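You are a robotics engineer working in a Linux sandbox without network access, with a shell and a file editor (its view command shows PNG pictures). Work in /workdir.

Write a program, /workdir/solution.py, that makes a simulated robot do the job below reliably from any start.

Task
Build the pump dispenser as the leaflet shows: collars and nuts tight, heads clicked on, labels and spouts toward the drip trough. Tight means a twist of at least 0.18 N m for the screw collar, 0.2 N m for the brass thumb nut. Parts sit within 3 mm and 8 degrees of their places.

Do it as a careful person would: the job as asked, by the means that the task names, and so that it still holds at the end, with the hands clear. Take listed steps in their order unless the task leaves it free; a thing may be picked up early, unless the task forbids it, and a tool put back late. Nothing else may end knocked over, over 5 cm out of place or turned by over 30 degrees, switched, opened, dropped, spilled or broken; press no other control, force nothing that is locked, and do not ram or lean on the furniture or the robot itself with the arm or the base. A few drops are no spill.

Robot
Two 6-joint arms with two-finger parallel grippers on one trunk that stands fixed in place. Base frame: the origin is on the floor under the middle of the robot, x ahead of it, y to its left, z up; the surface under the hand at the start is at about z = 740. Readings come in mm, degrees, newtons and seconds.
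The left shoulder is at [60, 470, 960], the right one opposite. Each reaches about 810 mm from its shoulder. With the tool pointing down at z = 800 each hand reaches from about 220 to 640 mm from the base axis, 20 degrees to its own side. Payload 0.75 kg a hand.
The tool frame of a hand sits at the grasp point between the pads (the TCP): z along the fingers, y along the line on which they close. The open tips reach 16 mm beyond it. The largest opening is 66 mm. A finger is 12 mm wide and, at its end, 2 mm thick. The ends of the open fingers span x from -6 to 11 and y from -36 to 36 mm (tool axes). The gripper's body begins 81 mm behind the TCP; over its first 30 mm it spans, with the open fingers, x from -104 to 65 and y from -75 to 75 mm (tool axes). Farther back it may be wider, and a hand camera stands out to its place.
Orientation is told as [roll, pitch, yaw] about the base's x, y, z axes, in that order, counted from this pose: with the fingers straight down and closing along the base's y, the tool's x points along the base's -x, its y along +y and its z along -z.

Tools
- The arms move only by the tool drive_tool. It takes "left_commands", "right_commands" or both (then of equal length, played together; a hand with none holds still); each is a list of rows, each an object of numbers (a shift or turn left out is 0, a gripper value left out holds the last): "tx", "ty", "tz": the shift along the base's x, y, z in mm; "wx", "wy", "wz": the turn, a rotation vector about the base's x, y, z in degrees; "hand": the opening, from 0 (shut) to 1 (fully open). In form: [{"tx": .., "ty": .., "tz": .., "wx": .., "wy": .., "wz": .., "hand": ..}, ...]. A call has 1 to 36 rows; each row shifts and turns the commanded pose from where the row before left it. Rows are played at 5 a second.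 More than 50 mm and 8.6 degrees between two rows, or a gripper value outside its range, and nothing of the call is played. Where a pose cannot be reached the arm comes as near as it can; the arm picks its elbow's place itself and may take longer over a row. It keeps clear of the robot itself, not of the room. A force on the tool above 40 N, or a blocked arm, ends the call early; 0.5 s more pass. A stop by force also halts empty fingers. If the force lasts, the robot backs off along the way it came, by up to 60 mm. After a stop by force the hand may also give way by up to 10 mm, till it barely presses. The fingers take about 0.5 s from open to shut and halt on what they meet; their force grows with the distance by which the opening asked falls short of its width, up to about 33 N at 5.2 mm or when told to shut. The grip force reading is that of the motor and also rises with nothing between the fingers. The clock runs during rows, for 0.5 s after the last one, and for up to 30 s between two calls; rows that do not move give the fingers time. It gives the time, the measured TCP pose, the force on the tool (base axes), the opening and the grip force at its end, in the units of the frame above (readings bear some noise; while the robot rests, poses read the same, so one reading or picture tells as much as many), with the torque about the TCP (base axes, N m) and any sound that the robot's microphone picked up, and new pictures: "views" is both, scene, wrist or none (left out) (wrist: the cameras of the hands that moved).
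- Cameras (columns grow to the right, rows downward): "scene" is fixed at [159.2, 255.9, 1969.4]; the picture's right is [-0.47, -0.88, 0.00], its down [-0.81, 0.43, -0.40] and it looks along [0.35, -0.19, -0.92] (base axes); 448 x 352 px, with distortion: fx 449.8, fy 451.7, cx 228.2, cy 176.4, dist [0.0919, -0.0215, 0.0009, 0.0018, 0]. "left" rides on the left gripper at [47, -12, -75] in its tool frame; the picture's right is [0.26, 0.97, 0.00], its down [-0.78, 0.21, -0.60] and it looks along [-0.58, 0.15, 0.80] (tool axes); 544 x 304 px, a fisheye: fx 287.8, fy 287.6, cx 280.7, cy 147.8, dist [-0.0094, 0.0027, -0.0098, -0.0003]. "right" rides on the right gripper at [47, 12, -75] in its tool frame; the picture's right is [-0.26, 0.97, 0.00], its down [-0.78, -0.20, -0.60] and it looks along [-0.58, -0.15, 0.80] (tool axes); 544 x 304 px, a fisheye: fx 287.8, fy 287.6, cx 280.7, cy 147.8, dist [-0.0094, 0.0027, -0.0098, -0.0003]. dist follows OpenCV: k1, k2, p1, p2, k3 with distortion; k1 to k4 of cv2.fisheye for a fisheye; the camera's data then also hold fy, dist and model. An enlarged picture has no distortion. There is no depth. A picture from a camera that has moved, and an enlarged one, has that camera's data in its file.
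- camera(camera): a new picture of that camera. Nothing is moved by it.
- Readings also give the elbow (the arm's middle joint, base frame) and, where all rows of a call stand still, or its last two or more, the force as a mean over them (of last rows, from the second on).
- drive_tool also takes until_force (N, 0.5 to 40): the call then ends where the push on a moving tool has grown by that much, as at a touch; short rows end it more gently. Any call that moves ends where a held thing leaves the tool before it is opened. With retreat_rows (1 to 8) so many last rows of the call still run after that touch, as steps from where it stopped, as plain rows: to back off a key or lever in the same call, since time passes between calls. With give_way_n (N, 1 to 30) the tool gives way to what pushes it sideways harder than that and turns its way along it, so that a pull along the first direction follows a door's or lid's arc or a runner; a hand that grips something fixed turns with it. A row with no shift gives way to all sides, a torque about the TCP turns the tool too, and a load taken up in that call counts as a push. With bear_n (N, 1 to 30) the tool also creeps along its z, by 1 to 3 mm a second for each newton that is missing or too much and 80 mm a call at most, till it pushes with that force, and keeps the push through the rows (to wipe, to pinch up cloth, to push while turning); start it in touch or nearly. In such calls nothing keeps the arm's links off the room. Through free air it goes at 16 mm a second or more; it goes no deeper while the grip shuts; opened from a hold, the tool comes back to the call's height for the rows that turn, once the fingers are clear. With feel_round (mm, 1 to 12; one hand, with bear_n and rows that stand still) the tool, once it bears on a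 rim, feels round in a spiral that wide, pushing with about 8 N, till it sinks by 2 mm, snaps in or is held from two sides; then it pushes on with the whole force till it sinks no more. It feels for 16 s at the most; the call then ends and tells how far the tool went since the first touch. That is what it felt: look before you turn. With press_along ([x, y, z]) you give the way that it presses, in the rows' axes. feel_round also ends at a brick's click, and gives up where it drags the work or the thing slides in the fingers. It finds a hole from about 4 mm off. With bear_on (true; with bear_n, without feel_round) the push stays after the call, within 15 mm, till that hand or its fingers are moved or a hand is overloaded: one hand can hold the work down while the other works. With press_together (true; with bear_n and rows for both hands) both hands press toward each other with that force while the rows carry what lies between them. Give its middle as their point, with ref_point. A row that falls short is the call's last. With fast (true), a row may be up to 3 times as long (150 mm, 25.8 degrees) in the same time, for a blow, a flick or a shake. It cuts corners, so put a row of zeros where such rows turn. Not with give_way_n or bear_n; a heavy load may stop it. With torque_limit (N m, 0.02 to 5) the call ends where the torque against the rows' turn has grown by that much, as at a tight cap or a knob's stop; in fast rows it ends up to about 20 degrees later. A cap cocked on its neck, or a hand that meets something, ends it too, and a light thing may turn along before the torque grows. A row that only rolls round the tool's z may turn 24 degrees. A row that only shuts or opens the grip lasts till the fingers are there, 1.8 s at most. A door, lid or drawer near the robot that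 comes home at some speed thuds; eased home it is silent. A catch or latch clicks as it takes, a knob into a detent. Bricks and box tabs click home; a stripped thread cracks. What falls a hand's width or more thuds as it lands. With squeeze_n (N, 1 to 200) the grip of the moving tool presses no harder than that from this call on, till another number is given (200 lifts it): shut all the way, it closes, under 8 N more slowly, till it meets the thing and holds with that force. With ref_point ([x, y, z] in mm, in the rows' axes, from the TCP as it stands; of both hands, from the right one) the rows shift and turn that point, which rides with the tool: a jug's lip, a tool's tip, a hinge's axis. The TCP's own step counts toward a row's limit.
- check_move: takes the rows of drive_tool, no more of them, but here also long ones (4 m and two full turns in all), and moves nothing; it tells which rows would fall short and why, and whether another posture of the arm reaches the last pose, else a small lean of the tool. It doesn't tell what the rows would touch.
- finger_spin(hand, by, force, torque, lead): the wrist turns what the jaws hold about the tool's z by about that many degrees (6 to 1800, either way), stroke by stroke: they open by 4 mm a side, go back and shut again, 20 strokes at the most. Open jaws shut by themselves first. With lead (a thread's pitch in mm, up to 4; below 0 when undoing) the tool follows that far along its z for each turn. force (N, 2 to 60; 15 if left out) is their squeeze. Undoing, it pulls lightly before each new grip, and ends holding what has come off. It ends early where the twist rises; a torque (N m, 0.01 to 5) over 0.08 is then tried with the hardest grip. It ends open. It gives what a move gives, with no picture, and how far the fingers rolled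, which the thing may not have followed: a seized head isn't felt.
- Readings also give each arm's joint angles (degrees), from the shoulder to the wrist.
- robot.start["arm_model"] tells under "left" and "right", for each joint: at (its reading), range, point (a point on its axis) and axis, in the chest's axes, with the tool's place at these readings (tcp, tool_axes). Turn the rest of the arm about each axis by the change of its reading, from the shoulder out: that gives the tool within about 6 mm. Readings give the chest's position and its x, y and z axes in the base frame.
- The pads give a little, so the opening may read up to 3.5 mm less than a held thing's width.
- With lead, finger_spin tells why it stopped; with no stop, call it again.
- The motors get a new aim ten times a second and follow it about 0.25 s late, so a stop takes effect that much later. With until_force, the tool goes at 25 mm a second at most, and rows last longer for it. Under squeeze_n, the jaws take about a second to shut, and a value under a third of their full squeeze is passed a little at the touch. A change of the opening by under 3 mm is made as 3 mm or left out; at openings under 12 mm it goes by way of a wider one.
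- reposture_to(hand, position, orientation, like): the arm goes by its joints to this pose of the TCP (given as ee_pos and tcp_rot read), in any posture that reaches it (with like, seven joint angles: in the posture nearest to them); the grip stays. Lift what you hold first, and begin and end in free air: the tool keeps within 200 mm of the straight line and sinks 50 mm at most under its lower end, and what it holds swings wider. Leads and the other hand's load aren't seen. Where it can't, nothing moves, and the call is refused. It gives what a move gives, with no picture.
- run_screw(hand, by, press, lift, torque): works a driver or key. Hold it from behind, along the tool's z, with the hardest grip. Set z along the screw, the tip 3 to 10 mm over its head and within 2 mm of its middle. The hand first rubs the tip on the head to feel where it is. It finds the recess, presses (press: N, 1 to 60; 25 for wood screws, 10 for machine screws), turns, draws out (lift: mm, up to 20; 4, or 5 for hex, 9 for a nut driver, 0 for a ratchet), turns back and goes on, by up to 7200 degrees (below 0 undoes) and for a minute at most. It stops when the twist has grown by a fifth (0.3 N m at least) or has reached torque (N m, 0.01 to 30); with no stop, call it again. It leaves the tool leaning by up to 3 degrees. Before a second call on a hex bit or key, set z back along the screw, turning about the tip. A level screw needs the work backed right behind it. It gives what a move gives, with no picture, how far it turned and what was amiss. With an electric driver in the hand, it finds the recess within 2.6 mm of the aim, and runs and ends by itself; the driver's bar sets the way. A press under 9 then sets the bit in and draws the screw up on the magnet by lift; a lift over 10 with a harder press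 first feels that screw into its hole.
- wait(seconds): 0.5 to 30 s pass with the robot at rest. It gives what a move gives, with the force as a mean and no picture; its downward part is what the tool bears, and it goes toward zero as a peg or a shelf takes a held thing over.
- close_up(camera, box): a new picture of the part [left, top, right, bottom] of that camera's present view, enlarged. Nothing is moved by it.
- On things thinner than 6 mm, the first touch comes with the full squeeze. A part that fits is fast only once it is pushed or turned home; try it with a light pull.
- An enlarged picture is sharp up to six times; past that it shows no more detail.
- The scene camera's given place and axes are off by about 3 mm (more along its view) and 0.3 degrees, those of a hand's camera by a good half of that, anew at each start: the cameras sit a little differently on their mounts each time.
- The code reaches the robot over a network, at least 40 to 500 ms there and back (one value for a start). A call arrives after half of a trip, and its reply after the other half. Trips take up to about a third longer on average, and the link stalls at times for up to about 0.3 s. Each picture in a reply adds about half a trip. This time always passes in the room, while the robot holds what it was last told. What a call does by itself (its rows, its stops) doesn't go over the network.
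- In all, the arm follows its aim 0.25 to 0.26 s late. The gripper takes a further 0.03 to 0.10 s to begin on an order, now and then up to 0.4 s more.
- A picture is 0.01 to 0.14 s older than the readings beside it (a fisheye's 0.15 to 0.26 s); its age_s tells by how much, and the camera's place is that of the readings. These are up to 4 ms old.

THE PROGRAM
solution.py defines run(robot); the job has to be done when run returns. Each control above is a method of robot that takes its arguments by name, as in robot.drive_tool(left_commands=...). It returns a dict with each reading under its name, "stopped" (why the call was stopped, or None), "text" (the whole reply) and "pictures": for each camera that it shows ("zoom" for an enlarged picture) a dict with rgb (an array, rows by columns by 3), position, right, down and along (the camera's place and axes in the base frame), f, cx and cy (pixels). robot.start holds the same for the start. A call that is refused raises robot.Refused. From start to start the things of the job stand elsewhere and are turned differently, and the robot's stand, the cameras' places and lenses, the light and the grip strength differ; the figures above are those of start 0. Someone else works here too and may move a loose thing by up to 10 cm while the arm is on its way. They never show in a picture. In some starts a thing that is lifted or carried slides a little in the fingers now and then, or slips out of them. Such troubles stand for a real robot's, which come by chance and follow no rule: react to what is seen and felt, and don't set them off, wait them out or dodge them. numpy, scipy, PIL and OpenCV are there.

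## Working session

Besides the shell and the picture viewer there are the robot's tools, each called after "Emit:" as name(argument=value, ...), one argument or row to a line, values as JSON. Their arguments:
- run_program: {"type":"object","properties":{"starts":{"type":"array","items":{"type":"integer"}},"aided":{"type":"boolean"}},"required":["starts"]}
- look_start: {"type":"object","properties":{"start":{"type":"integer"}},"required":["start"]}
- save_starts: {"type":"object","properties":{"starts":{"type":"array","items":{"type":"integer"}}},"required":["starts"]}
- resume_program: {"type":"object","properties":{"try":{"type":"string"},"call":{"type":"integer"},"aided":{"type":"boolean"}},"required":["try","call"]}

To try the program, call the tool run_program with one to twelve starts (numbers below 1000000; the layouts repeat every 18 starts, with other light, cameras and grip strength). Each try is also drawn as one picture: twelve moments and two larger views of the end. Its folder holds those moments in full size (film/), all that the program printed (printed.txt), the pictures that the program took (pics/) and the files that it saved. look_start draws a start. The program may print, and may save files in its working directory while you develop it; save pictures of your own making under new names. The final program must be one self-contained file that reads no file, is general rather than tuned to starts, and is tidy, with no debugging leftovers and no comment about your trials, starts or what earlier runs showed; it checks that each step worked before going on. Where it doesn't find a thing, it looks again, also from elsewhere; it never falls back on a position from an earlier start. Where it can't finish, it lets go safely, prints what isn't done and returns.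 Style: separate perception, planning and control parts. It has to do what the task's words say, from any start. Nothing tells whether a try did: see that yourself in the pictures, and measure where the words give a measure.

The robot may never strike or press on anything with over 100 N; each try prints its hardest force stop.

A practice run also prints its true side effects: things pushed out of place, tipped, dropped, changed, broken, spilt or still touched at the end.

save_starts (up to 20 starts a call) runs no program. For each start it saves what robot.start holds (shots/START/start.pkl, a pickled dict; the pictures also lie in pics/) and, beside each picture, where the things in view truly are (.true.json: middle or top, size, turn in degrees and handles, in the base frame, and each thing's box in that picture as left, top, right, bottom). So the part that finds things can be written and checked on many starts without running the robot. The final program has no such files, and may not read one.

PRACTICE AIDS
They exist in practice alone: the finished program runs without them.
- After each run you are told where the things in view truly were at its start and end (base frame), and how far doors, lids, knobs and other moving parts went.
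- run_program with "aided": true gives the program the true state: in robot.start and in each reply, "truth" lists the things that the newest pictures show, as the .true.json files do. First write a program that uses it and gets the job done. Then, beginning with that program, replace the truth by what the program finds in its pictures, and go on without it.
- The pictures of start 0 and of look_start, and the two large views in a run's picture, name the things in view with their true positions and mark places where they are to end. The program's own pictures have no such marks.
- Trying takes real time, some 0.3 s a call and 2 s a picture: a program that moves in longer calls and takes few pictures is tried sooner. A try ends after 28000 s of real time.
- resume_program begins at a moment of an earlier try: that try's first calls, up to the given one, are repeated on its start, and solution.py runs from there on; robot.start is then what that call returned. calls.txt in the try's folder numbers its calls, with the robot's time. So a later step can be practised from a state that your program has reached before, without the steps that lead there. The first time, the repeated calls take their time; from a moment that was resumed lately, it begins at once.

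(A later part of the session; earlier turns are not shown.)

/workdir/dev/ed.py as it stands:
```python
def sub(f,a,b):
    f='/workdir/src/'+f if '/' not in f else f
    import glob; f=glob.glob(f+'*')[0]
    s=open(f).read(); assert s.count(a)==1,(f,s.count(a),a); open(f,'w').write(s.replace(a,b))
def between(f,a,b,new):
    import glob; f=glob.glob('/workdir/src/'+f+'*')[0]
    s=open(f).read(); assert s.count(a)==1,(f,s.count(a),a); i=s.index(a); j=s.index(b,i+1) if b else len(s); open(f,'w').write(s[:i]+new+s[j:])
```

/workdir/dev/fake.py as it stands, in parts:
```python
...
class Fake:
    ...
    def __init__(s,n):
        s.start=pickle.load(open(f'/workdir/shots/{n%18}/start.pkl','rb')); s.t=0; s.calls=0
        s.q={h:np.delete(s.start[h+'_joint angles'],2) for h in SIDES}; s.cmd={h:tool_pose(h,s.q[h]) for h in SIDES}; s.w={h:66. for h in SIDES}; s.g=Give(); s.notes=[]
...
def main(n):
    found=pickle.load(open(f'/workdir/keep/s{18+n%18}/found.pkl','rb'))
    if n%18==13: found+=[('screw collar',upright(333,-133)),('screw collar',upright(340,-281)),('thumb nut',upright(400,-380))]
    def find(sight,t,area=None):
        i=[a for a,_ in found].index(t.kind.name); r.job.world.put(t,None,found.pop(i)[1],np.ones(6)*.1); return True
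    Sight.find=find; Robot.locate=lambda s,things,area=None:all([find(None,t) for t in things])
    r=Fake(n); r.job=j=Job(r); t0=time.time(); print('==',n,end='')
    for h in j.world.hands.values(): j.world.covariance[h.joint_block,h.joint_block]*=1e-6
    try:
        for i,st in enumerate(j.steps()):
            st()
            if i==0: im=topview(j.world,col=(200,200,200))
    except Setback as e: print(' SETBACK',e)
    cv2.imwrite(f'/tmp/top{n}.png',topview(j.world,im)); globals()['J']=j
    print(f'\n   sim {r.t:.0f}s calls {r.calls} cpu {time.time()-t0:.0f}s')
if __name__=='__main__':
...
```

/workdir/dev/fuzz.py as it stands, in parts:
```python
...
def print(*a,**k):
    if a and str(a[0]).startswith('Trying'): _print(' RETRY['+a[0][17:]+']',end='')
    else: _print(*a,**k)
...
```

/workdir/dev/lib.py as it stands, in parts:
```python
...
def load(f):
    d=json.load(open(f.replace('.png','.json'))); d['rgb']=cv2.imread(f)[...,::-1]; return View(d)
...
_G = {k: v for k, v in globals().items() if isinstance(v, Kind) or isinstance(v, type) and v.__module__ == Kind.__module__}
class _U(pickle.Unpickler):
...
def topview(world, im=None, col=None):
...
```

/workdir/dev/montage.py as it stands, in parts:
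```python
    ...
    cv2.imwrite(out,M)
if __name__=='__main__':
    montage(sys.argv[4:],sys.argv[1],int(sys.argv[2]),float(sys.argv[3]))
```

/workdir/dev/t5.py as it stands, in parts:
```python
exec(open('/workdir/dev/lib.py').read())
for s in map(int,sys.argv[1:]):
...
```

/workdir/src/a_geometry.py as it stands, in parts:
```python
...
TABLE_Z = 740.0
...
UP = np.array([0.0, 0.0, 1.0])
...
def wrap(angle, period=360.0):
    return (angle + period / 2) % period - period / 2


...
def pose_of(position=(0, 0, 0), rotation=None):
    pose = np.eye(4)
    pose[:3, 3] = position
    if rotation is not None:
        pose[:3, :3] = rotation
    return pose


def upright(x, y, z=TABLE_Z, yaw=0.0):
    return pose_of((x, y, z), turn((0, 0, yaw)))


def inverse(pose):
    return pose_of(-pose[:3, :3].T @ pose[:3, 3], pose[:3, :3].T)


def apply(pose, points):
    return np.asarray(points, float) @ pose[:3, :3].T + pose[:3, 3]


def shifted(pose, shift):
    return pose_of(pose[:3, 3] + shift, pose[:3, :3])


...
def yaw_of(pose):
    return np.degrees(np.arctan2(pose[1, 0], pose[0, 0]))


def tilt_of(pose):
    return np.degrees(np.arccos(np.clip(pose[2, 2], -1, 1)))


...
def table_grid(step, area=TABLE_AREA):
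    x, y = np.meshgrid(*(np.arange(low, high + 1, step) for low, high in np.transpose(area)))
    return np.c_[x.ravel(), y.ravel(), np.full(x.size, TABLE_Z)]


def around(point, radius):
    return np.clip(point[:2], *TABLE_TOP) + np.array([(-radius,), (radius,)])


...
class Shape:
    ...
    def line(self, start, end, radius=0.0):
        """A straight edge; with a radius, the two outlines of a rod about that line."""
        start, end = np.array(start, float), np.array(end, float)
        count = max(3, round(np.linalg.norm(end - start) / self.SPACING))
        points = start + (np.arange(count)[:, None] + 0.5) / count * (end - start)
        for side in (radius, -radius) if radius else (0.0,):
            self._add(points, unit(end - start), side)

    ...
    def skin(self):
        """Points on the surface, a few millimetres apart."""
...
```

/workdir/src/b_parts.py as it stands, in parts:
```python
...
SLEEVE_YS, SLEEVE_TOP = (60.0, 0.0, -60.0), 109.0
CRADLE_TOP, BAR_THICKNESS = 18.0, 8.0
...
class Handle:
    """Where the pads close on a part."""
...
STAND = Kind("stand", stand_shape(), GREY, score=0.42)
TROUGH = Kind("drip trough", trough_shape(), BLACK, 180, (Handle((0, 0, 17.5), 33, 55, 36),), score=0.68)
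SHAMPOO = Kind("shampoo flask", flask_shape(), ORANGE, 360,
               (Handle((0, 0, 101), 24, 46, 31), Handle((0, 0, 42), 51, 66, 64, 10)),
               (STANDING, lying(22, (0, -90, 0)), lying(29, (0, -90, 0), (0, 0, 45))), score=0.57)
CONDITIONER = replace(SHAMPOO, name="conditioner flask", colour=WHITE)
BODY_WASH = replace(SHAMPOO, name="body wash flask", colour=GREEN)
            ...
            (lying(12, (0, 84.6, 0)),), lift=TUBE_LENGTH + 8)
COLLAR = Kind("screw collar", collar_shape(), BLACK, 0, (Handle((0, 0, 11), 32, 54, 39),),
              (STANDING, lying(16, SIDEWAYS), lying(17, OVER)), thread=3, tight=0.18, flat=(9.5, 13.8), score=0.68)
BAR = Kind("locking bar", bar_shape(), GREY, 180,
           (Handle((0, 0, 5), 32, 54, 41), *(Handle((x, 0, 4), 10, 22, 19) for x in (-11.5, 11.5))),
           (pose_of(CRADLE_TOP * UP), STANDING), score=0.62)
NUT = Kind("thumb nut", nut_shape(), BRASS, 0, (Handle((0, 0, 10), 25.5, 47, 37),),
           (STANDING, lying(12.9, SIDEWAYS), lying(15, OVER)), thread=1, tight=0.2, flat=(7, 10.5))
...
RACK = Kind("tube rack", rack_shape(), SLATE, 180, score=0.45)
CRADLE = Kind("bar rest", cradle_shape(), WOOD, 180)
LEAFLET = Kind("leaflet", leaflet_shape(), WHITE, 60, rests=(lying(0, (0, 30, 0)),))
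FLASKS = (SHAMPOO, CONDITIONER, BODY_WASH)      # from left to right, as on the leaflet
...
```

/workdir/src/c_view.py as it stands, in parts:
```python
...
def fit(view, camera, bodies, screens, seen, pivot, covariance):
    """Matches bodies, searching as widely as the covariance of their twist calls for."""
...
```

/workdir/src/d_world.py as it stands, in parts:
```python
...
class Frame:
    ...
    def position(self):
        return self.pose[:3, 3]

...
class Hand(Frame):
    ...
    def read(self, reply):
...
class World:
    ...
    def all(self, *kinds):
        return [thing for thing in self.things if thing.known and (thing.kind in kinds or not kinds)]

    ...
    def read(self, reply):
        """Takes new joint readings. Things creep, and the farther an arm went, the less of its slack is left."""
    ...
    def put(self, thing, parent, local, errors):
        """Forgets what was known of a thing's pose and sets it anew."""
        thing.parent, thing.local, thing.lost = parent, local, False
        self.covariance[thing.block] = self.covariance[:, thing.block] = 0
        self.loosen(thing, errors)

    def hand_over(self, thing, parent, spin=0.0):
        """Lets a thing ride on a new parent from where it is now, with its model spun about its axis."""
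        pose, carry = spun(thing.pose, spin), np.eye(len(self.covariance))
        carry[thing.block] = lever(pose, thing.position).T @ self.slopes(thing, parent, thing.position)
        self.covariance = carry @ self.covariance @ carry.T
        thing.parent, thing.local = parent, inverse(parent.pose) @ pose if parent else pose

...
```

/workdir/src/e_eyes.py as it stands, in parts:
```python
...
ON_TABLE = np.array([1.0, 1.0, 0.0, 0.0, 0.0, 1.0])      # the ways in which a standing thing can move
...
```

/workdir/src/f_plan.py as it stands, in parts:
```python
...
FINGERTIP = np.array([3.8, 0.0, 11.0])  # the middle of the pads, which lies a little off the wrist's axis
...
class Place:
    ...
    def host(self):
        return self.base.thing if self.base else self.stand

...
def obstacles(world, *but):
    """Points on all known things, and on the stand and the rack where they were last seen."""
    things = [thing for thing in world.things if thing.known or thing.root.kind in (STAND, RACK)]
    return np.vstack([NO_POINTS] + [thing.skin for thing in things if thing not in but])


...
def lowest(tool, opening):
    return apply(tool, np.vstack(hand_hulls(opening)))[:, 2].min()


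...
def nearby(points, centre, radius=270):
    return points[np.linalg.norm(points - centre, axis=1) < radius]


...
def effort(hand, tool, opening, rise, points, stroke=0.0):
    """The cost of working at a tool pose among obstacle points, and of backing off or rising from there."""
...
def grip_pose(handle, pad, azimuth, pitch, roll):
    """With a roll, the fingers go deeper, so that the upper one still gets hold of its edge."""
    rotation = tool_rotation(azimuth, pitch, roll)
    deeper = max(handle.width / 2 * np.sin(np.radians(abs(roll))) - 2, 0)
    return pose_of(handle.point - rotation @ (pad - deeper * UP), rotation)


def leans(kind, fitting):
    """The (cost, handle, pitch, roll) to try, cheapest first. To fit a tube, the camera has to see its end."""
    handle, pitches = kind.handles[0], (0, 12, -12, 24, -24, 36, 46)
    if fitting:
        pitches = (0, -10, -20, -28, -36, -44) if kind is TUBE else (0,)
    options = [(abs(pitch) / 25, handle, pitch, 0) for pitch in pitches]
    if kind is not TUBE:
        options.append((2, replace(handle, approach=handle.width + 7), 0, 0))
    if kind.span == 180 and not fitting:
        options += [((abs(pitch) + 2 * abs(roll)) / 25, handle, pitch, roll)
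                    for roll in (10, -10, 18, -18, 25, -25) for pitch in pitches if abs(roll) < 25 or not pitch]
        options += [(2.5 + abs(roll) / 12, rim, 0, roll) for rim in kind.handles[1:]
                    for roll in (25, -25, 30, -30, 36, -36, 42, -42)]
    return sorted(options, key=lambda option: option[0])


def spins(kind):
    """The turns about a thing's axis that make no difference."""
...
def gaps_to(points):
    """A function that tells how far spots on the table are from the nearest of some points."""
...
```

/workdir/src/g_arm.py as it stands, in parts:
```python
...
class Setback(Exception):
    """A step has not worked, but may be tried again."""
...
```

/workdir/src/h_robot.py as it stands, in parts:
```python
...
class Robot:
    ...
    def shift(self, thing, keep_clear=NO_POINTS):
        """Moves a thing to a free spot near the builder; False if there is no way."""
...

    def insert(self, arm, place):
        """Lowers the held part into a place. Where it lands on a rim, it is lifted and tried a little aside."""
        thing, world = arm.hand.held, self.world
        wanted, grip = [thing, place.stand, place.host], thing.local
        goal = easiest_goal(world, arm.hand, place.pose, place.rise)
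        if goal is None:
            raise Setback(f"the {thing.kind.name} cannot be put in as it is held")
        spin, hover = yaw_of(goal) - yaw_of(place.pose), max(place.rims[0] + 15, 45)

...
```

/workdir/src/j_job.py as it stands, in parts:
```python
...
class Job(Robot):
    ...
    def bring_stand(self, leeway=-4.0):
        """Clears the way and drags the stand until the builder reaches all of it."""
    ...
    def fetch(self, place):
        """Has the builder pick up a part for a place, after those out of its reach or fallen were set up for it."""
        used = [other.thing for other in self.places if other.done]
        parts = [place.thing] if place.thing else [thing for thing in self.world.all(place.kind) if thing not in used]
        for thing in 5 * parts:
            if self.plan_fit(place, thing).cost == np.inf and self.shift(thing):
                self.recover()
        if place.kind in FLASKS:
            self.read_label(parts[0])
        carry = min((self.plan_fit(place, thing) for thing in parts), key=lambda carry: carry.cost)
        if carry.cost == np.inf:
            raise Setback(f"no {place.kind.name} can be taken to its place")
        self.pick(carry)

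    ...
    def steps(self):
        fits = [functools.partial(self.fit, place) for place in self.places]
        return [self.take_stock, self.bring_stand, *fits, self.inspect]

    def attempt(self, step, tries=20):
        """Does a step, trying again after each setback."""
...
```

```bash
cd /workdir; ls keep | head -50 | tr '\n' ' '; cat > dev/tele.py <<'E'
# planning-only job: parts are teleported. Drops a part at random and counts planning dead ends.
exec(open('/workdir/dev/lib.py').read())
import io, collections
class _P(pickle.Pickler):
    def persistent_id(s, o):
        if isinstance(o, Kind): return next((k for k, v in _G.items() if v is o), None)
def clone(x):
    f = io.BytesIO(); _P(f).dump(x); f.seek(0); return _U(f).load()
class R:
    def __init__(s, n): s.start = pickle.load(open(f'/workdir/shots/{n%18}/start.pkl', 'rb'))
SNAPS = []
class Tele(Job):
    record = True
    def note(s, thing, goal):
        s.trail.append(thing.kind.name[-5:])
        if s.record: SNAPS.append(clone((s, thing, goal)))
    def pick(s, c): s.carry = c; return s.arms[c.hand.side]
    def set_down(s, arm, spots):
        spot = next(iter(spots)); s.note(s.carry.thing, spot); s.world.put(s.carry.thing, None, spot, np.ones(6) * .1)
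    def drag(s, thing, d): s.trail.append('drag ' + thing.kind.name[-5:]); thing.local = shifted(thing.local, d.shift)
    def insert(s, arm, place):
        t = s.carry.thing; s.note(t, place.pose); s.world.put(t, place.host, inverse(place.host.pose) @ place.pose, np.ones(6) * .1); place.thing = t
    def fasten(s, p): p.fast = True
    def check(s, p): p.done = p.thing.fitted = True
    def read_label(s, f): s.world.hand_over(f, f.parent, -90 * round(yaw_of(f.pose) / 90) if s.record else 0)
    def recover(s): pass
    def inspect(s): pass
def fresh(n, found=None):
    if found is None:
        found = pickle.load(open(f'/workdir/keep/s{18+n%18}/found.pkl', 'rb'))
        if n % 18 == 13: found += [('screw collar', upright(333, -133)), ('screw collar', upright(340, -281)), ('thumb nut', upright(400, -380))]
    j = Tele(R(n)); w = j.world; j.robot = w.overview = None; j.trail = []
    for a in j.arms.values(): a.robot = None
    for t in [j.leaflet] + j.laid_out:
        i = [a for a, _ in found].index(t.kind.name); w.put(t, None, found.pop(i)[1], np.ones(6) * .1)
    w.put(j.cradle, None, shifted(j.bar.pose, -CRADLE_TOP * UP), 3 * ON_TABLE)
    for tube, y in zip(j.tubes, SLEEVE_YS): w.put(tube, j.rack, pose_of((0, y, SLEEVE_TOP)), np.ones(6) * .1)
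    return j
def snaps(n):
    SNAPS.clear(); j = fresh(n)
    for i, st in list(enumerate(j.steps()))[1:]: j.step = i; st()
    return list(SNAPS)
def drop(j, t, goal, rng):
    others = [o for o in j.world.all() if o is not t and o.kind is not LEAFLET]
    low = np.vstack([o.skin for o in others] + [apply(o.pose, table_grid(3, o.kind.shape.boxes[0][:, :2]) * (1, 1, 0)) for o in others if o.kind in (STAND, RACK, CRADLE, TROUGH, BAR) + FLASKS])
    gaps = gaps_to(low); k = t.kind
    for _ in range(200):
        u = rng.random(); p = t.position * (1 - u) + goal[:3, 3] * u + rng.normal(0, 25 if k.span == 180 else 55, 3)
        rest = k.rests[-1] if k is BAR else k.rests[rng.integers(len(k.rests))]
        yaw = yaw_of(t.pose) + u * wrap(yaw_of(goal) - yaw_of(t.pose), 180) + rng.normal(0, 15) if k.span == 180 else rng.uniform(0, 360)
        pose = upright(*p[:2], yaw=yaw) @ rest; skin = apply(pose, k.shape.skin)
        if gaps(skin).min() > 0 and skin[:, 0].mean() > 215: j.world.put(t, None, pose, np.ones(6) * .1); return True
def outcome(j, t):
    j.record, j.trail = False, []
    try:
        j.bring_stand(-4 if j.step == 1 else 12)
        place = next(p for p in j.places if p.kind is t.kind and not p.done)
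        for p in j.places[:j.places.index(place)]:
            if not p.done: j.fit(p)
        for p in j.places:
            if p.kind is t.kind and not p.done: j.fit(p)
    except Setback as e: return str(e)
if __name__ == '__main__':
    per = int(sys.argv[1]); out = []
    for n in map(int, sys.argv[3:]):
        rng = np.random.default_rng(n)
        for snap in snaps(n):
            for _ in range(per):
                j, t, goal = clone(snap)
                if not drop(j, t, goal, rng): continue
                case = clone((j, t)); t0 = time.time(); e = outcome(j, t)
                print(n, j.step, t.kind.name.replace(' ', '_'), round(tilt_of(case[1].pose)), 'FAIL' if e else 'ok', f'{time.time()-t0:.0f}s', case[1].position.round(), e or '', flush=True)
                if e: out.append(case)
        with open(sys.argv[2], 'wb') as f: _P(f).dump(out)
E
export OMP_NUM_THREADS=1; time timeout 500 python dev/tele.py 1 /tmp/c0.pkl 0 | cut -c1-130
```

```text
r003 r004 r005 r006_2 r006_9 r007 r021 r022 r026 s18 s19 s20 s21 s22 s23 s24 s25 s26 s27 s28 s29 s30 s31 s32 s33 s34 s35 solution_v16_final.py src_v10 src_v11 src_v12 src_v13 src_v14 src_v15 src_v16 src_v5 src_v6 src_v7 src_v8 src_v9 Traceback (most recent call last):
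  File "/workdir/dev/tele.py", line 70, in <module>
    if not drop(j, t, goal, rng): continue
           ~~~~^^^^^^^^^^^^^^^^^
  File "/workdir/dev/tele.py", line 45, in drop
    low = np.vstack([o.skin for o in others] + [apply(o.pose, table_grid(3, o.kind.shape.boxes[0][:, :2]) * (1, 1, 0)) for o in others if o.kind in (STAND, RACK, CRADLE, TROUGH, BAR) + FLASKS])
                                                                            ~~~~~~~~~~~~~~~~~~~~~^^^^^^^
TypeError: list indices must be integers or slices, not tuple

real	0m28.221s
user	0m27.700s
sys	0m0.329s
```

```bash
cd /workdir; sed -i 's/o.kind.shape.boxes\[0\]\[:, :2\]/np.array(o.kind.shape.boxes[0])[:, :2]/' dev/tele.py; export OMP_NUM_THREADS=1; (timeout 560 python dev/tele.py 1 /tmp/c0.pkl 0 2 4 6 8 > /tmp/d0.txt 2>&1 & timeout 560 python dev/tele.py 1 /tmp/c1.pkl 17 15 13 11 9 > /tmp/d1.txt 2>&1; wait); cat /tmp/d[01].txt | awk '{n[$3]++; if($5=="FAIL") f[$3]++} END{for(k in n) print k, n[k], f[k]+0}'; grep -h "FAIL\|Error" /tmp/d[01].txt | cut -c1-130
```

```text
 8 0
shampoo_flask 5 0
line 8 0
conditioner_flask 4 0
recent 2 0
iterable 2 0
min((self.plan_fit(place, 2 0
clone((j, 2 0
body_wash_flask 3 0
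dip_tube 6 0
drip_trough 4 0
screw_collar 1 0
is 2 0
ValueError: min() iterable argument is empty
ValueError: min() iterable argument is empty
```

```bash
cd /workdir; tail -22 /tmp/d0.txt | cut -c1-150
```

```text
0 1 conditioner_flask 90 ok 5s [371. 106. 769.] 
0 1 drip_trough 0 ok 1s [352.   7. 740.] 
0 2 drip_trough 0 ok 0s [366.  12. 740.] 
0 3 shampoo_flask 90 ok 3s [498. 398. 769.] 
0 4 conditioner_flask 0 ok 0s [355. 248. 740.] 
0 5 body_wash_flask 0 ok 0s [438. 516. 740.] 
0 6 dip_tube 85 ok 15s [519. 383. 752.] 
0 7 dip_tube 85 ok 6s [572. 275. 752.] 
0 8 dip_tube 85 ok 3s [614. 243. 752.] 
Traceback (most recent call last):
  File "/workdir/dev/tele.py", line 71, in <module>
    case = clone((j, t)); t0 = time.time(); e = outcome(j, t)
                                                ~~~~~~~^^^^^^
  File "/workdir/dev/tele.py", line 61, in outcome
    if p.kind is t.kind and not p.done: j.fit(p)
                                        ~~~~~^^^
  File "/workdir/src/j_job.py", line 88, in fit
    self.fetch(place)
    ~~~~~~~~~~^^^^^^^
  File "/workdir/src/j_job.py", line 64, in fetch
    carry = min((self.plan_fit(place, thing) for thing in parts), key=lambda carry: carry.cost)
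ValueError: min() iterable argument is empty
```

```bash
cd /workdir; cat > /tmp/t3.py <<'E'
exec(open('/workdir/dev/tele.py').read().split("if __name__")[0])
S=snaps(0)
for j,t,g in S: print(j.step,t.kind.name,[p.done for p in j.places].count(True), len(j.world.all(t.kind)), [ (p.thing is not None)*1 for p in j.places])
E
python /tmp/t3.py | tail -22
```

```text
5 body wash flask 3 1 [1, 1, 1, 0, 0, 0, 0, 0, 0, 0, 0, 0, 0, 0, 0, 0]
6 dip tube 4 3 [1, 1, 1, 1, 0, 0, 0, 0, 0, 0, 0, 0, 0, 0, 0, 0]
7 dip tube 5 3 [1, 1, 1, 1, 1, 0, 0, 0, 0, 0, 0, 0, 0, 0, 0, 0]
8 dip tube 6 3 [1, 1, 1, 1, 1, 1, 0, 0, 0, 0, 0, 0, 0, 0, 0, 0]
9 screw collar 7 3 [1, 1, 1, 1, 1, 1, 1, 0, 0, 0, 0, 0, 0, 0, 0, 0]
9 screw collar 7 3 [1, 1, 1, 1, 1, 1, 1, 0, 0, 0, 0, 0, 0, 0, 0, 0]
9 screw collar 7 3 [1, 1, 1, 1, 1, 1, 1, 0, 0, 0, 0, 0, 0, 0, 0, 0]
9 screw collar 7 3 [1, 1, 1, 1, 1, 1, 1, 0, 0, 0, 0, 0, 0, 0, 0, 0]
10 screw collar 8 3 [1, 1, 1, 1, 1, 1, 1, 1, 0, 0, 0, 0, 0, 0, 0, 0]
11 screw collar 9 3 [1, 1, 1, 1, 1, 1, 1, 1, 1, 0, 0, 0, 0, 0, 0, 0]
12 locking bar 10 1 [1, 1, 1, 1, 1, 1, 1, 1, 1, 1, 0, 0, 0, 0, 0, 0]
12 locking bar 10 1 [1, 1, 1, 1, 1, 1, 1, 1, 1, 1, 0, 0, 0, 0, 0, 0]
13 thumb nut 11 2 [1, 1, 1, 1, 1, 1, 1, 1, 1, 1, 1, 0, 0, 0, 0, 0]
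13 thumb nut 11 2 [1, 1, 1, 1, 1, 1, 1, 1, 1, 1, 1, 0, 0, 0, 0, 0]
13 thumb nut 11 2 [1, 1, 1, 1, 1, 1, 1, 1, 1, 1, 1, 0, 0, 0, 0, 0]
14 thumb nut 12 2 [1, 1, 1, 1, 1, 1, 1, 1, 1, 1, 1, 1, 0, 0, 0, 0]
15 pump head 13 3 [1, 1, 1, 1, 1, 1, 1, 1, 1, 1, 1, 1, 1, 0, 0, 0]
15 pump head 13 3 [1, 1, 1, 1, 1, 1, 1, 1, 1, 1, 1, 1, 1, 0, 0, 0]
15 pump head 13 3 [1, 1, 1, 1, 1, 1, 1, 1, 1, 1, 1, 1, 1, 0, 0, 0]
15 pump head 13 3 [1, 1, 1, 1, 1, 1, 1, 1, 1, 1, 1, 1, 1, 0, 0, 0]
16 pump head 14 3 [1, 1, 1, 1, 1, 1, 1, 1, 1, 1, 1, 1, 1, 1, 0, 0]
17 pump head 15 3 [1, 1, 1, 1, 1, 1, 1, 1, 1, 1, 1, 1, 1, 1, 1, 0]
```

```bash
cd /workdir; python - <<'E'
import sys; sys.path.insert(0,'dev')
from ed import *
sub('/workdir/dev/tele.py',"    def recover(s): pass\n","    def recover(s):\n        for t in s.laid_out: t.lost = False\n")
E
export OMP_NUM_THREADS=1; (timeout 570 python dev/tele.py 1 /tmp/c0.pkl 0 2 4 6 8 10 12 14 16 > /tmp/d0.txt 2>&1 & timeout 570 python dev/tele.py 1 /tmp/c1.pkl 17 15 13 11 9 7 5 3 1 > /tmp/d1.txt 2>&1; wait); cat > dev/ds <<'E'
cat /tmp/d[01].txt | awk '{n[$3]++; if($5=="FAIL") f[$3]++} END{for(k in n) printf "%s %d/%d; ", k, f[k]+0, n[k]; print ""}'; grep -h "FAIL\|Error" /tmp/d[01].txt | cut -c1-${1:-100}
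E
bash dev/ds
```

```text
shampoo_flask 0/16; conditioner_flask 0/14; locking_bar 0/16; body_wash_flask 0/12; dip_tube 8/24; thumb_nut 0/32; drip_trough 1/16; pump_head 3/42; screw_collar 0/47; 
2 8 dip_tube 85 FAIL 1s [772. 308. 752.] no dip tube can be taken to its place
4 7 dip_tube 85 FAIL 6s [570. 203. 752.] no dip tube can be taken to its place
6 6 dip_tube 85 FAIL 18s [566. 250. 752.] no dip tube can be taken to its place
6 8 dip_tube 85 FAIL 3s [540. 284. 752.] no dip tube can be taken to its place
15 2 drip_trough 0 FAIL 1s [452. 438. 740.] no drip trough can be taken to its place
15 8 dip_tube 85 FAIL 1s [618. 254. 752.] no dip tube can be taken to its place
15 16 pump_head 90 FAIL 10s [215.  95. 751.] no pump head can be taken to its place
13 8 dip_tube 85 FAIL 1s [722. 152. 752.] no dip tube can be taken to its place
13 15 pump_head 180 FAIL 16s [601.   2. 762.] no pump head can be taken to its place
13 17 pump_head 90 FAIL 11s [326.   3. 751.] no pump head can be taken to its place
11 7 dip_tube 85 FAIL 4s [724. 327. 752.] no dip tube can be taken to its place
11 8 dip_tube 85 FAIL 1s [747. 215. 752.] no dip tube can be taken to its place
```

```bash
cd /workdir; for d in runs/*; do if [ -f $d/printed.txt ] && ! grep -q "'drop'" <(grep "^CFG=" $d/solution.py 2>/dev/null); then s=$(grep -o "the [a-z ]* slipped" $d/printed.txt | sed 's/^the //; s/ slipped//; s/.* //' | tr '\n' ' '); [ -n "$s" ] && echo "$(basename $d) $s"; fi; done; ls runs | cut -c1-3 | uniq -c | tr '\n' ' ' | sed 's/  */ /g'
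```

```text
033_start40 flask flask 
059_start142 bar nut 
059_start143 flask flask trough 
059_start145 flask flask nut 
059_start149 bar 
 1 002 1 003 1 004 1 005 2 006 1 007 9 008 9 009 1 010 2 011 1 012 1 013 1 014 1 015 1 016 2 017 2 018 1 019 1 020 2 021 2 022 2 023 1 024 1 025 1 026 1 027 1 028 1 029 1 030 1 031 4 032 6 033 6 034 1 035 1 036 12 037 1 038 1 039 12 040 12 041 12 042 1 043 1 044 8 045 12 046 1 047 1 048 1 049 12 050 12 051 1 052 1 053 12 054 3 055 1 056 1 057 1 058 12 059 
```

```bash
cd /workdir; ls runs/059_start142/pics | grep "zoom.png\|right.png" | sort -n | tr '\n' ' ' | sed 's/.png//g; s/_right/r/g; s/_zoom/z/g'; echo; cat runs/059_start142/pics/$(ls runs/059_start142/pics | grep left.json | sort -n | tail -1) | cut -c1-600; cat dev/m2.py
```

```text
000r 007z 008z 009z 010z 011z 012z 013z 014z 017r 340r 342r 345r 347r 351r 355r 379r 381r 383r 387r 391r 634r 636r 638r 647z 650r 652r 654r 658r 662r 734z 846z 891z 923r 925r 927r 931r 935r 938r 940r 942r 950z 953r 956z 959r 961r 963r 967r 971r 975r 977r 979r 983r 987r 990z 1198r 1200r 1202r 1206r 1210r 1213r 1215r 1217r 1221r 1225r 
{"position": [330.5, 224.3, 1087.0], "right": [-0.3928, 0.9173, -0.0639], "down": [0.6057, 0.3105, 0.7327], "along": [0.692, 0.249, -0.6776], "f": 287.8, "cx": 280.7, "cy": 147.8, "fy": 287.6, "dist": [-0.0094, 0.0027, -0.0098, -0.0003], "model": "fisheye", "age_s": 0.189}
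import sys,cv2,numpy as np
# m2.py out cols width height files : fits each picture in a cell
out,cols,W,H=sys.argv[1],*map(int,sys.argv[2:5]); fs=sys.argv[5:]
M=np.zeros((-(-len(fs)//cols)*H,cols*W,3),np.uint8)
for k,f in enumerate(fs):
    i=cv2.imread(f); s=min(W/i.shape[1],H/i.shape[0]); i=cv2.resize(i,(int(i.shape[1]*s),int(i.shape[0]*s)),interpolation=cv2.INTER_AREA if s<1 else cv2.INTER_CUBIC)
    cv2.putText(i,f.split('/')[-1][:-4],(3,12),0,0.45,(0,255,255),1); M[k//cols*H:k//cols*H+i.shape[0],k%cols*W:k%cols*W+i.shape[1]]=i
cv2.imwrite(out,M)
```

```bash
cd /workdir; P=runs/059_start142/pics; ls $P | grep "left.png" | sort -n | awk -F_ '$1>=928 && $1<=1200{printf "%s ", $1}'; rm -f view/a.png; python dev/m2.py view/a.png 4 400 224 $(ls $P | grep ".png" | sort -n | awk -F_ -v P=$P '$1>=987 && $1<=1075{print P"/"$0}' | head -32 | awk 'NR%4!=3' | head -20)
```

```text
993 995 997 1001 1003 1006 1008 1014 1023 1031 1039 1047 1054 1061 1070 1085 1093 1096 1098 1100 1104 1106 1108 1110 1113 1115 1117 1124 1132 1140 1147 1154 1162 1170 1178 1193 
```

View /workdir/view/a.png

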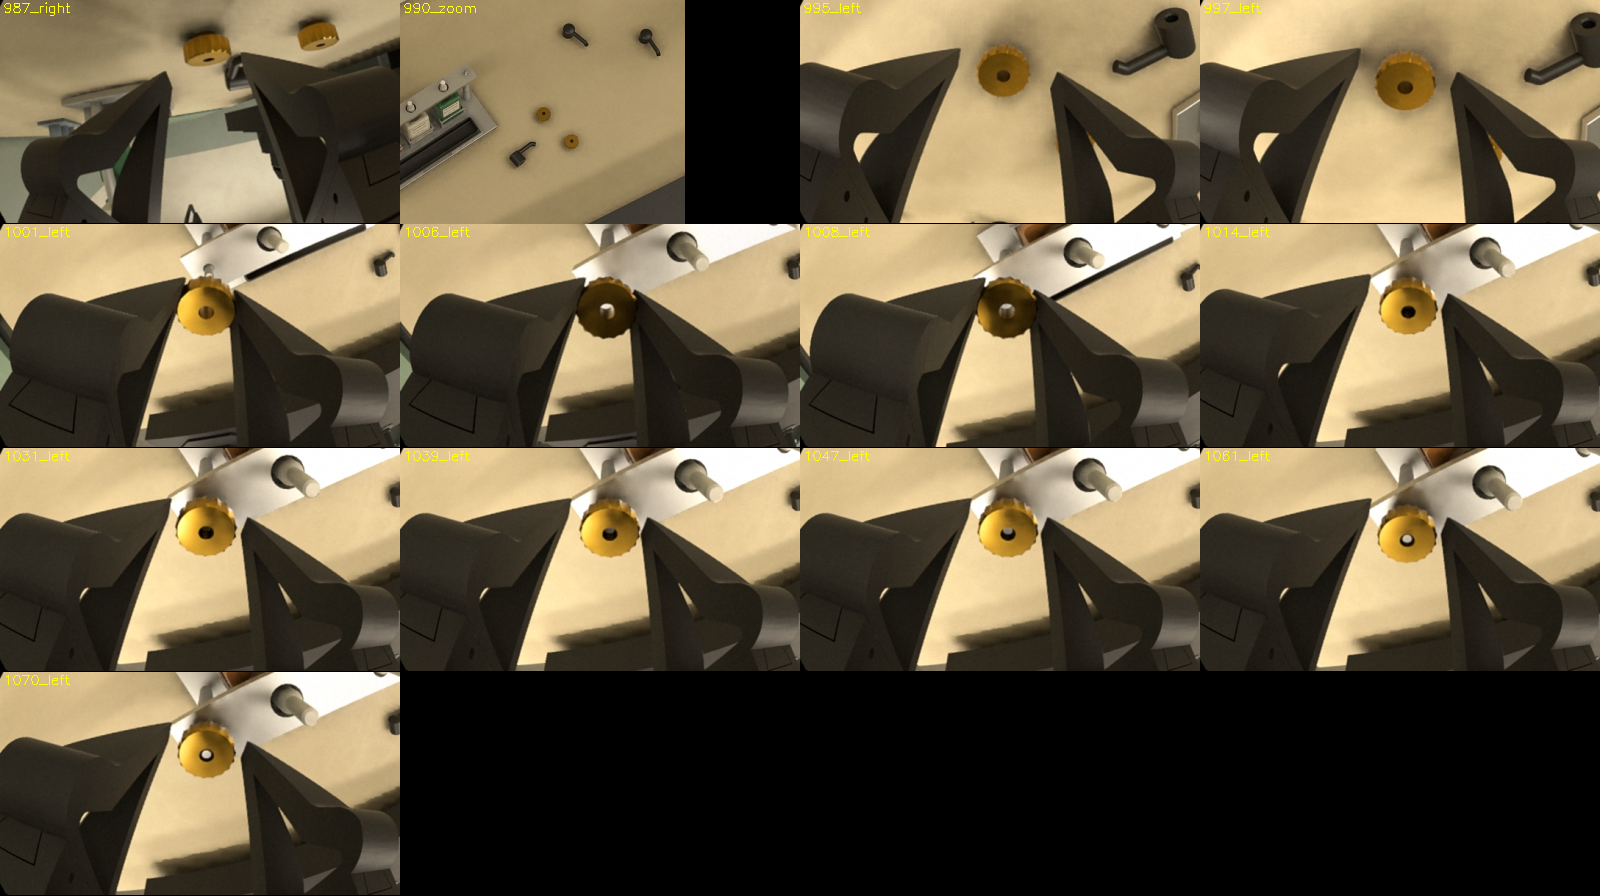

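```bash
cd /workdir; P=runs/059_start142/pics; python - <<'E'
import json,glob
fs=sorted(glob.glob('/workdir/runs/059_start142/pics/*_left.json'),key=lambda f:int(f.split('/')[-1].split('_')[0]))
o=[]
for f in fs:
    n=int(f.split('/')[-1].split('_')[0])
    if 662<n<800: d=json.load(open(f)); o.append(f"{n}:{d['position'][0]:.0f},{d['position'][1]:.0f},{d['position'][2]:.0f}")
print(' '.join(o))
E
rm -f view/a.png; python dev/m2.py view/a.png 4 400 224 $(ls $P | grep ".png" | sort -n | awk -F_ -v P=$P '$1>=663 && $1<=720{print P"/"$0}' | head -16)
```

```text
667:328,-21,863 669:330,-22,843 672:330,-20,835 676:429,226,1005 679:454,292,991 682:454,292,980 686:452,293,979 688:454,281,984 692:454,280,984 694:310,331,855 698:316,320,868 701:310,351,863 703:310,352,843 705:309,353,832 710:428,227,1003 713:454,292,991 715:454,293,990 718:454,293,979 720:454,293,978 724:453,293,978 726:455,283,982 728:454,281,984 732:455,281,981 736:351,459,855 740:354,457,863 743:329,457,863 745:330,457,841 747:329,457,831 752:426,228,1003 755:453,293,991 757:453,293,991 759:454,292,990 762:452,293,978 766:453,294,979 768:455,282,982 772:454,282,982 774:309,334,856 778:313,327,866 781:307,355,862 783:307,355,842 785:307,355,831 790:426,227,1003 793:454,292,991 796:454,292,978
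```

View /workdir/view/a.png

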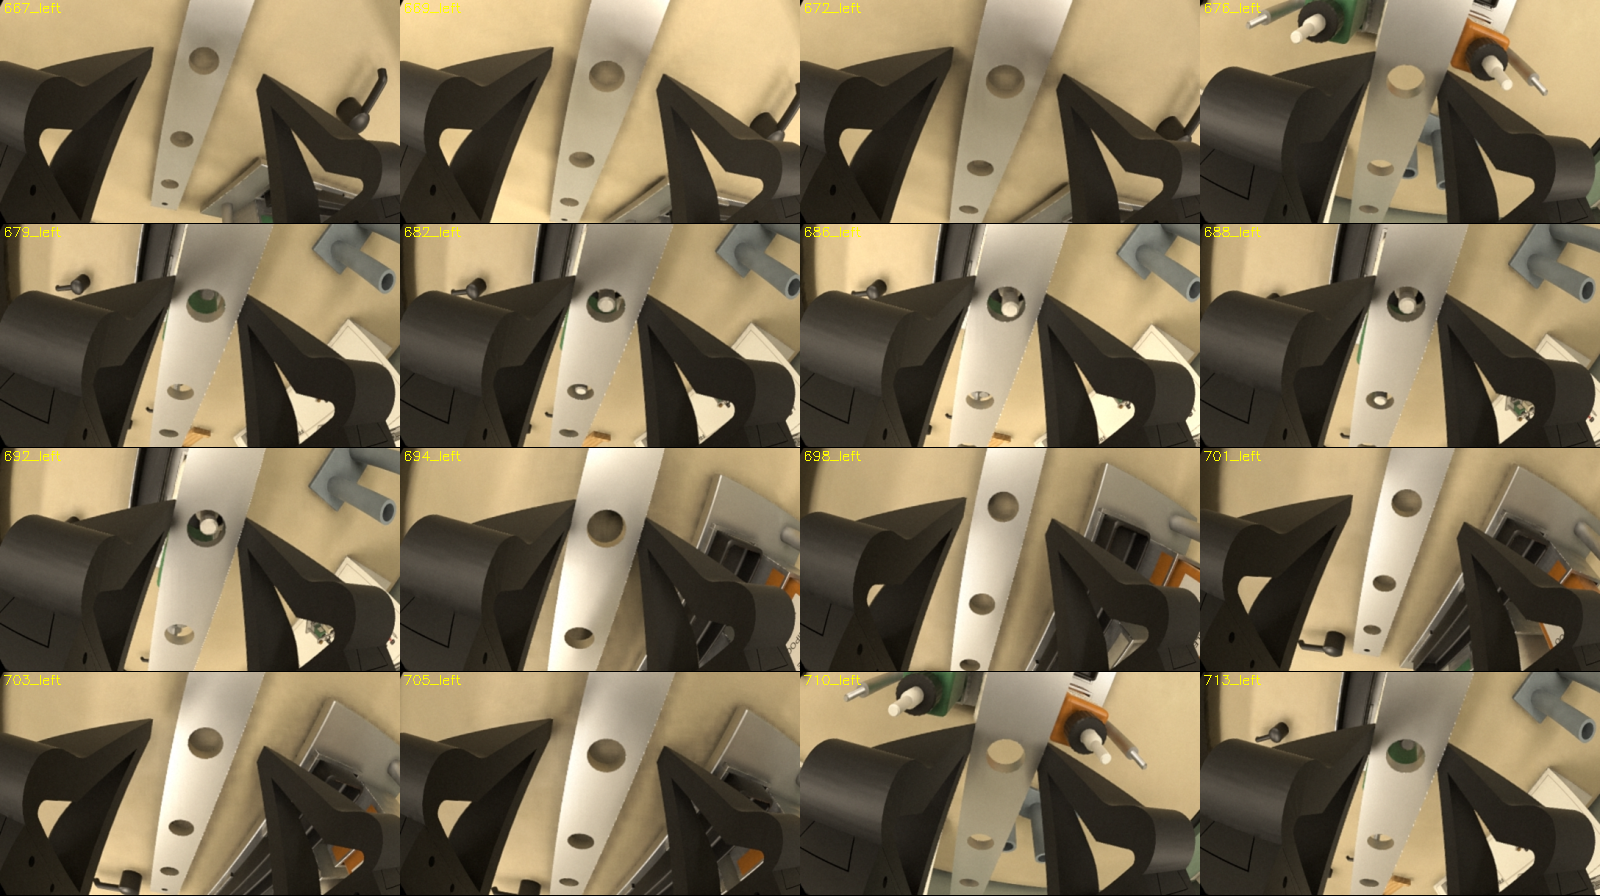

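```bash
cd /workdir
python - <<'E'
import sys; sys.path.insert(0,'dev')
from ed import *
sub('/workdir/dev/tele.py',"def snaps(n):\n","def snaps(n):\n    f = f'/tmp/snaps{n}.pkl'\n    if not os.path.exists(f):\n        S = _snaps(n)\n        with open(f, 'wb') as o: _P(o).dump(S)\n    S = _U(open(f, 'rb')).load()\n    for j, t, g in S:\n        for x in j.world.things:\n            if x.handle: x.handle = x.kind.handles[0]\n    return S\ndef _snaps(n):\n")
sub('/workdir/dev/tele.py',"per = int(sys.argv[1]); out = []","per = dict(a.split(':') for a in sys.argv[1].split(',')); out = []")
sub('/workdir/dev/tele.py',"for _ in range(per):","for _ in range(int(per.get(snap[1].kind.name.split()[-1], 0))):")
E
cat > dev/dz <<'E'
cd /workdir; export OMP_NUM_THREADS=1; (timeout ${2:-570} python dev/tele.py $1 /tmp/c0.pkl 0 2 4 6 8 10 12 14 16 > /tmp/d0.txt 2>&1 & timeout ${2:-570} python dev/tele.py $1 /tmp/c1.pkl 17 15 13 11 9 7 5 3 1 > /tmp/d1.txt 2>&1; wait); bash dev/ds 75
E
bash dev/dz trough:8
```

```text
drip_trough 4/280; 
10 2 drip_trough 0 FAIL 1s [524. 365. 740.] no drip trough can be taken to 
10 2 drip_trough 0 FAIL 1s [535. 349. 740.] no drip trough can be taken to 
10 2 drip_trough 0 FAIL 1s [518. 375. 740.] no drip trough can be taken to 
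15 2 drip_trough 0 FAIL 1s [452. 438. 740.] no drip trough can be taken to 
```

```bash
cd /workdir; cat > dev/t143.py <<'E'
exec(open('/workdir/dev/tele.py').read().split("if __name__")[0])
def cases():
    C=[c for f in ('/tmp/c0.pkl','/tmp/c1.pkl') for c in _U(open(f,'rb')).load()]
    j=fresh(143); j.step=2; w=j.world
    for k,p in ((STAND,(421,181,740,-5)),(TROUGH,(495,345,740,21)),(SHAMPOO,(294,-79,740,180)),(CONDITIONER,(356,538,740,21)),(BODY_WASH,(419,418,740,22))):
        w.put(w.all(k)[0],None,upright(*p),np.ones(6)*.1)
    return C+[(j,w.all(TROUGH)[0])]
if not os.path.exists('/workdir/keep/trough_cases.pkl'):
    C=cases()
    with open('/workdir/keep/trough_cases.pkl','wb') as f: _P(f).dump(C)
C=_U(open('/workdir/keep/trough_cases.pkl','rb')).load()
ims=[]
for j,t in C:
    ims.append(cv2.resize(topview(j.world)[60:310,20:340],None,fx=1.2,fy=1.2))
    w=j.world; hand=w.hands['left']; pts=nearby(obstacles(w,t),t.position)
    for y in (-70,-50,-25,0,25,50,70):
        h=Handle((0,y,17.5),33,42,36); best=(np.inf,); bg=-99
        for az,pitch,roll in itertools.product((90,270),(0,12,-12,24,-24,36,46),(0,10,-10,18,-18,25,-25)):
            g=t.pose@grip_pose(h,FINGERTIP,az,pitch,roll)
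            if lowest(g,42)<TABLE_Z-2-abs(roll)/12: continue
            best=min(best,(round(effort(hand,g,42,25,pts,4)+(abs(pitch)+2*abs(roll))/25,1),az,pitch,roll))
        print(y,[float(b) for b in best],end='; ')
    print()
cv2.imwrite('/workdir/view/a.png',np.hstack(ims[1:]))
E
rm -f view/a.png; python dev/t143.py
```

```text
-70 [4.7, 90.0, 36.0, -10.0]; -50 [8.1, 90.0, 46.0, -10.0]; -25 [inf]; 0 [inf]; 25 [inf]; 50 [inf]; 70 [inf]; 
-70 [3.3, 270.0, -24.0, 18.0]; -50 [5.0, 90.0, 36.0, -18.0]; -25 [10.8, 90.0, 46.0, -18.0]; 0 [inf]; 25 [inf]; 50 [inf]; 70 [inf]; 
-70 [9.7, 90.0, 36.0, -18.0]; -50 [inf]; -25 [inf]; 0 [inf]; 25 [inf]; 50 [inf]; 70 [7.1, 90.0, 0.0, 0.0]; 
-70 [6.4, 270.0, 0.0, 0.0]; -50 [inf]; -25 [inf]; 0 [inf]; 25 [2.9, 270.0, 12.0, 0.0]; 50 [2.1, 270.0, 0.0, 0.0]; 70 [6.0, 270.0, -12.0, 0.0]; 
-70 [1.4, 270.0, -12.0, 0.0]; -50 [2.6, 270.0, -24.0, 0.0]; -25 [6.7, 90.0, 36.0, 10.0]; 0 [10.7, 270.0, 12.0, 10.0]; 25 [8.1, 90.0, 0.0, -10.0]; 50 [7.6, 90.0, 12.0, -10.0]; 70 [10.0, 90.0, 24.0, -10.0]; 
```

View /workdir/view/a.png

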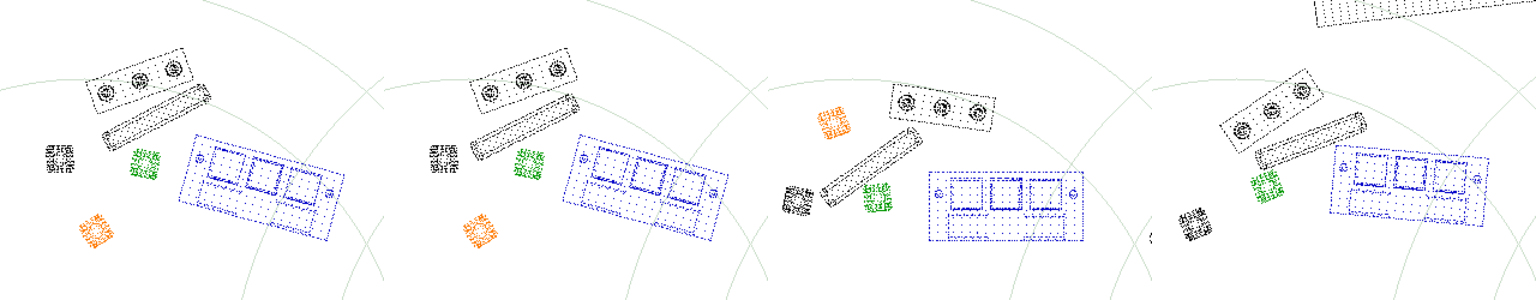

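```bash
cd /workdir; python - <<'E'
import sys; sys.path.insert(0,'dev')
from ed import *
sub('f','''                    for roll in (25, -25, 30, -30, 36, -36, 42, -42)]
''','''                    for roll in (25, -25, 30, -30, 36, -36, 42, -42)]
    if kind is TROUGH and not fitting:      # it is light enough to be lifted off its middle
        aside = [replace(handle, point=(0, y, 15), approach=handle.width + 9) for y in (-40, 40, -70, 70)]
        options += [(cost + 3 + abs(other.point[1]) / 40, other, *lean) for cost, _, *lean in options for other in aside]
''')
sub('h','''    def insert(self, arm, place):''','''    def make_room(self, things):
        """Moves one loose neighbour away from things that no hand gets at."""
        room = np.vstack([table_grid(20, around(thing.skin.mean(0), 100)) for thing in things])
        gaps = gaps_to(np.vstack([thing.skin for thing in things]))
        others = {other: gaps(other.skin).min() for other in self.world.all() if other.loose and other not in things}
        for other in sorted(others, key=others.get):
            if others[other] > 70 or self.shift(other, room):
                break

    def insert(self, arm, place):''')
sub('j','''        if carry.cost == np.inf:
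            raise Setback(f"no {place''','''        if carry.cost == np.inf:
            self.make_room(parts)
            raise Setback(f"no {place''')
sub('/workdir/dev/tele.py',"            if not p.done: j.fit(p)\n","            if not p.done: j.attempt(functools.partial(j.fit, p), 4)\n")
sub('/workdir/dev/tele.py',"and not p.done: j.fit(p)\n","and not p.done: j.attempt(functools.partial(j.fit, p), 4)\n")
sub('/workdir/dev/tele.py',"e = outcome(j, t)\n","so = io.StringIO()\n                with contextlib.redirect_stdout(so): e = outcome(j, t)\n")
sub('/workdir/dev/tele.py',"'FAIL' if e else 'ok'","'FAIL' if e else 'room' if so.getvalue() else 'ok'")
E
awk 'length>120{print FILENAME": "length}' src/*.py; grep -n "def around" -A4 src/*.py; bash dev/dz trough:8,head:1,nut:1; grep -h room /tmp/d[01].txt
```

```text
src/f_plan.py: 121
src/a_geometry.py:116:def around(point, radius):
src/a_geometry.py-117-    return np.clip(point[:2], *TABLE_TOP) + np.array([(-radius,), (radius,)])
src/a_geometry.py-118-
src/a_geometry.py-119-
src/a_geometry.py-120-def corners_of(box):
thumb_nut 2/72; drip_trough 0/280; pump_head 4/105; 
4 13 thumb_nut 90 FAIL 4s [560. 151. 753.] no thumb nut can be taken to its
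4 16 pump_head 90 FAIL 28s [557. 181. 751.] no pump head can be taken to it
6 15 pump_head 90 FAIL 66s [429.   6. 751.] no pump head can be taken to it
14 16 pump_head 180 FAIL 28s [467.  49. 762.] no pump head can be taken to 
11 15 pump_head 90 FAIL 32s [222.  59. 751.] no pump head can be taken to i
5 13 thumb_nut 90 FAIL 4s [544. 365. 753.] no thumb nut can be taken to its
```

```bash
cd /workdir; cat > dev/tv.py <<'E'
exec(open('/workdir/dev/tele.py').read().split("if __name__")[0])
C=[c for f in (sys.argv[1:] or ('/tmp/c0.pkl','/tmp/c1.pkl')) for c in _U(open(f,'rb')).load()]
ims=[]
for j,t in C[:12]:
    im=topview(j.world); P=lambda p:(int((650-p[1])/2),int((850-p[0])/2))
    cv2.circle(im,P(t.position),14,(0,0,255),1); cv2.line(im,P(t.position),P(apply(t.pose,(0,0,50))),(0,0,255),1)
    ims.append(im[50:330,60:400])
ims+=[ims[0]*0]*(-len(ims)%4)
cv2.imwrite('/workdir/view/a.png',np.vstack([np.hstack(ims[i:i+4]) for i in range(0,len(ims),4)]))
E
cp /tmp/c0.pkl keep/small0.pkl; cp /tmp/c1.pkl keep/small1.pkl; rm -f view/a.png; python dev/tv.py
```

```text
(no output)
```

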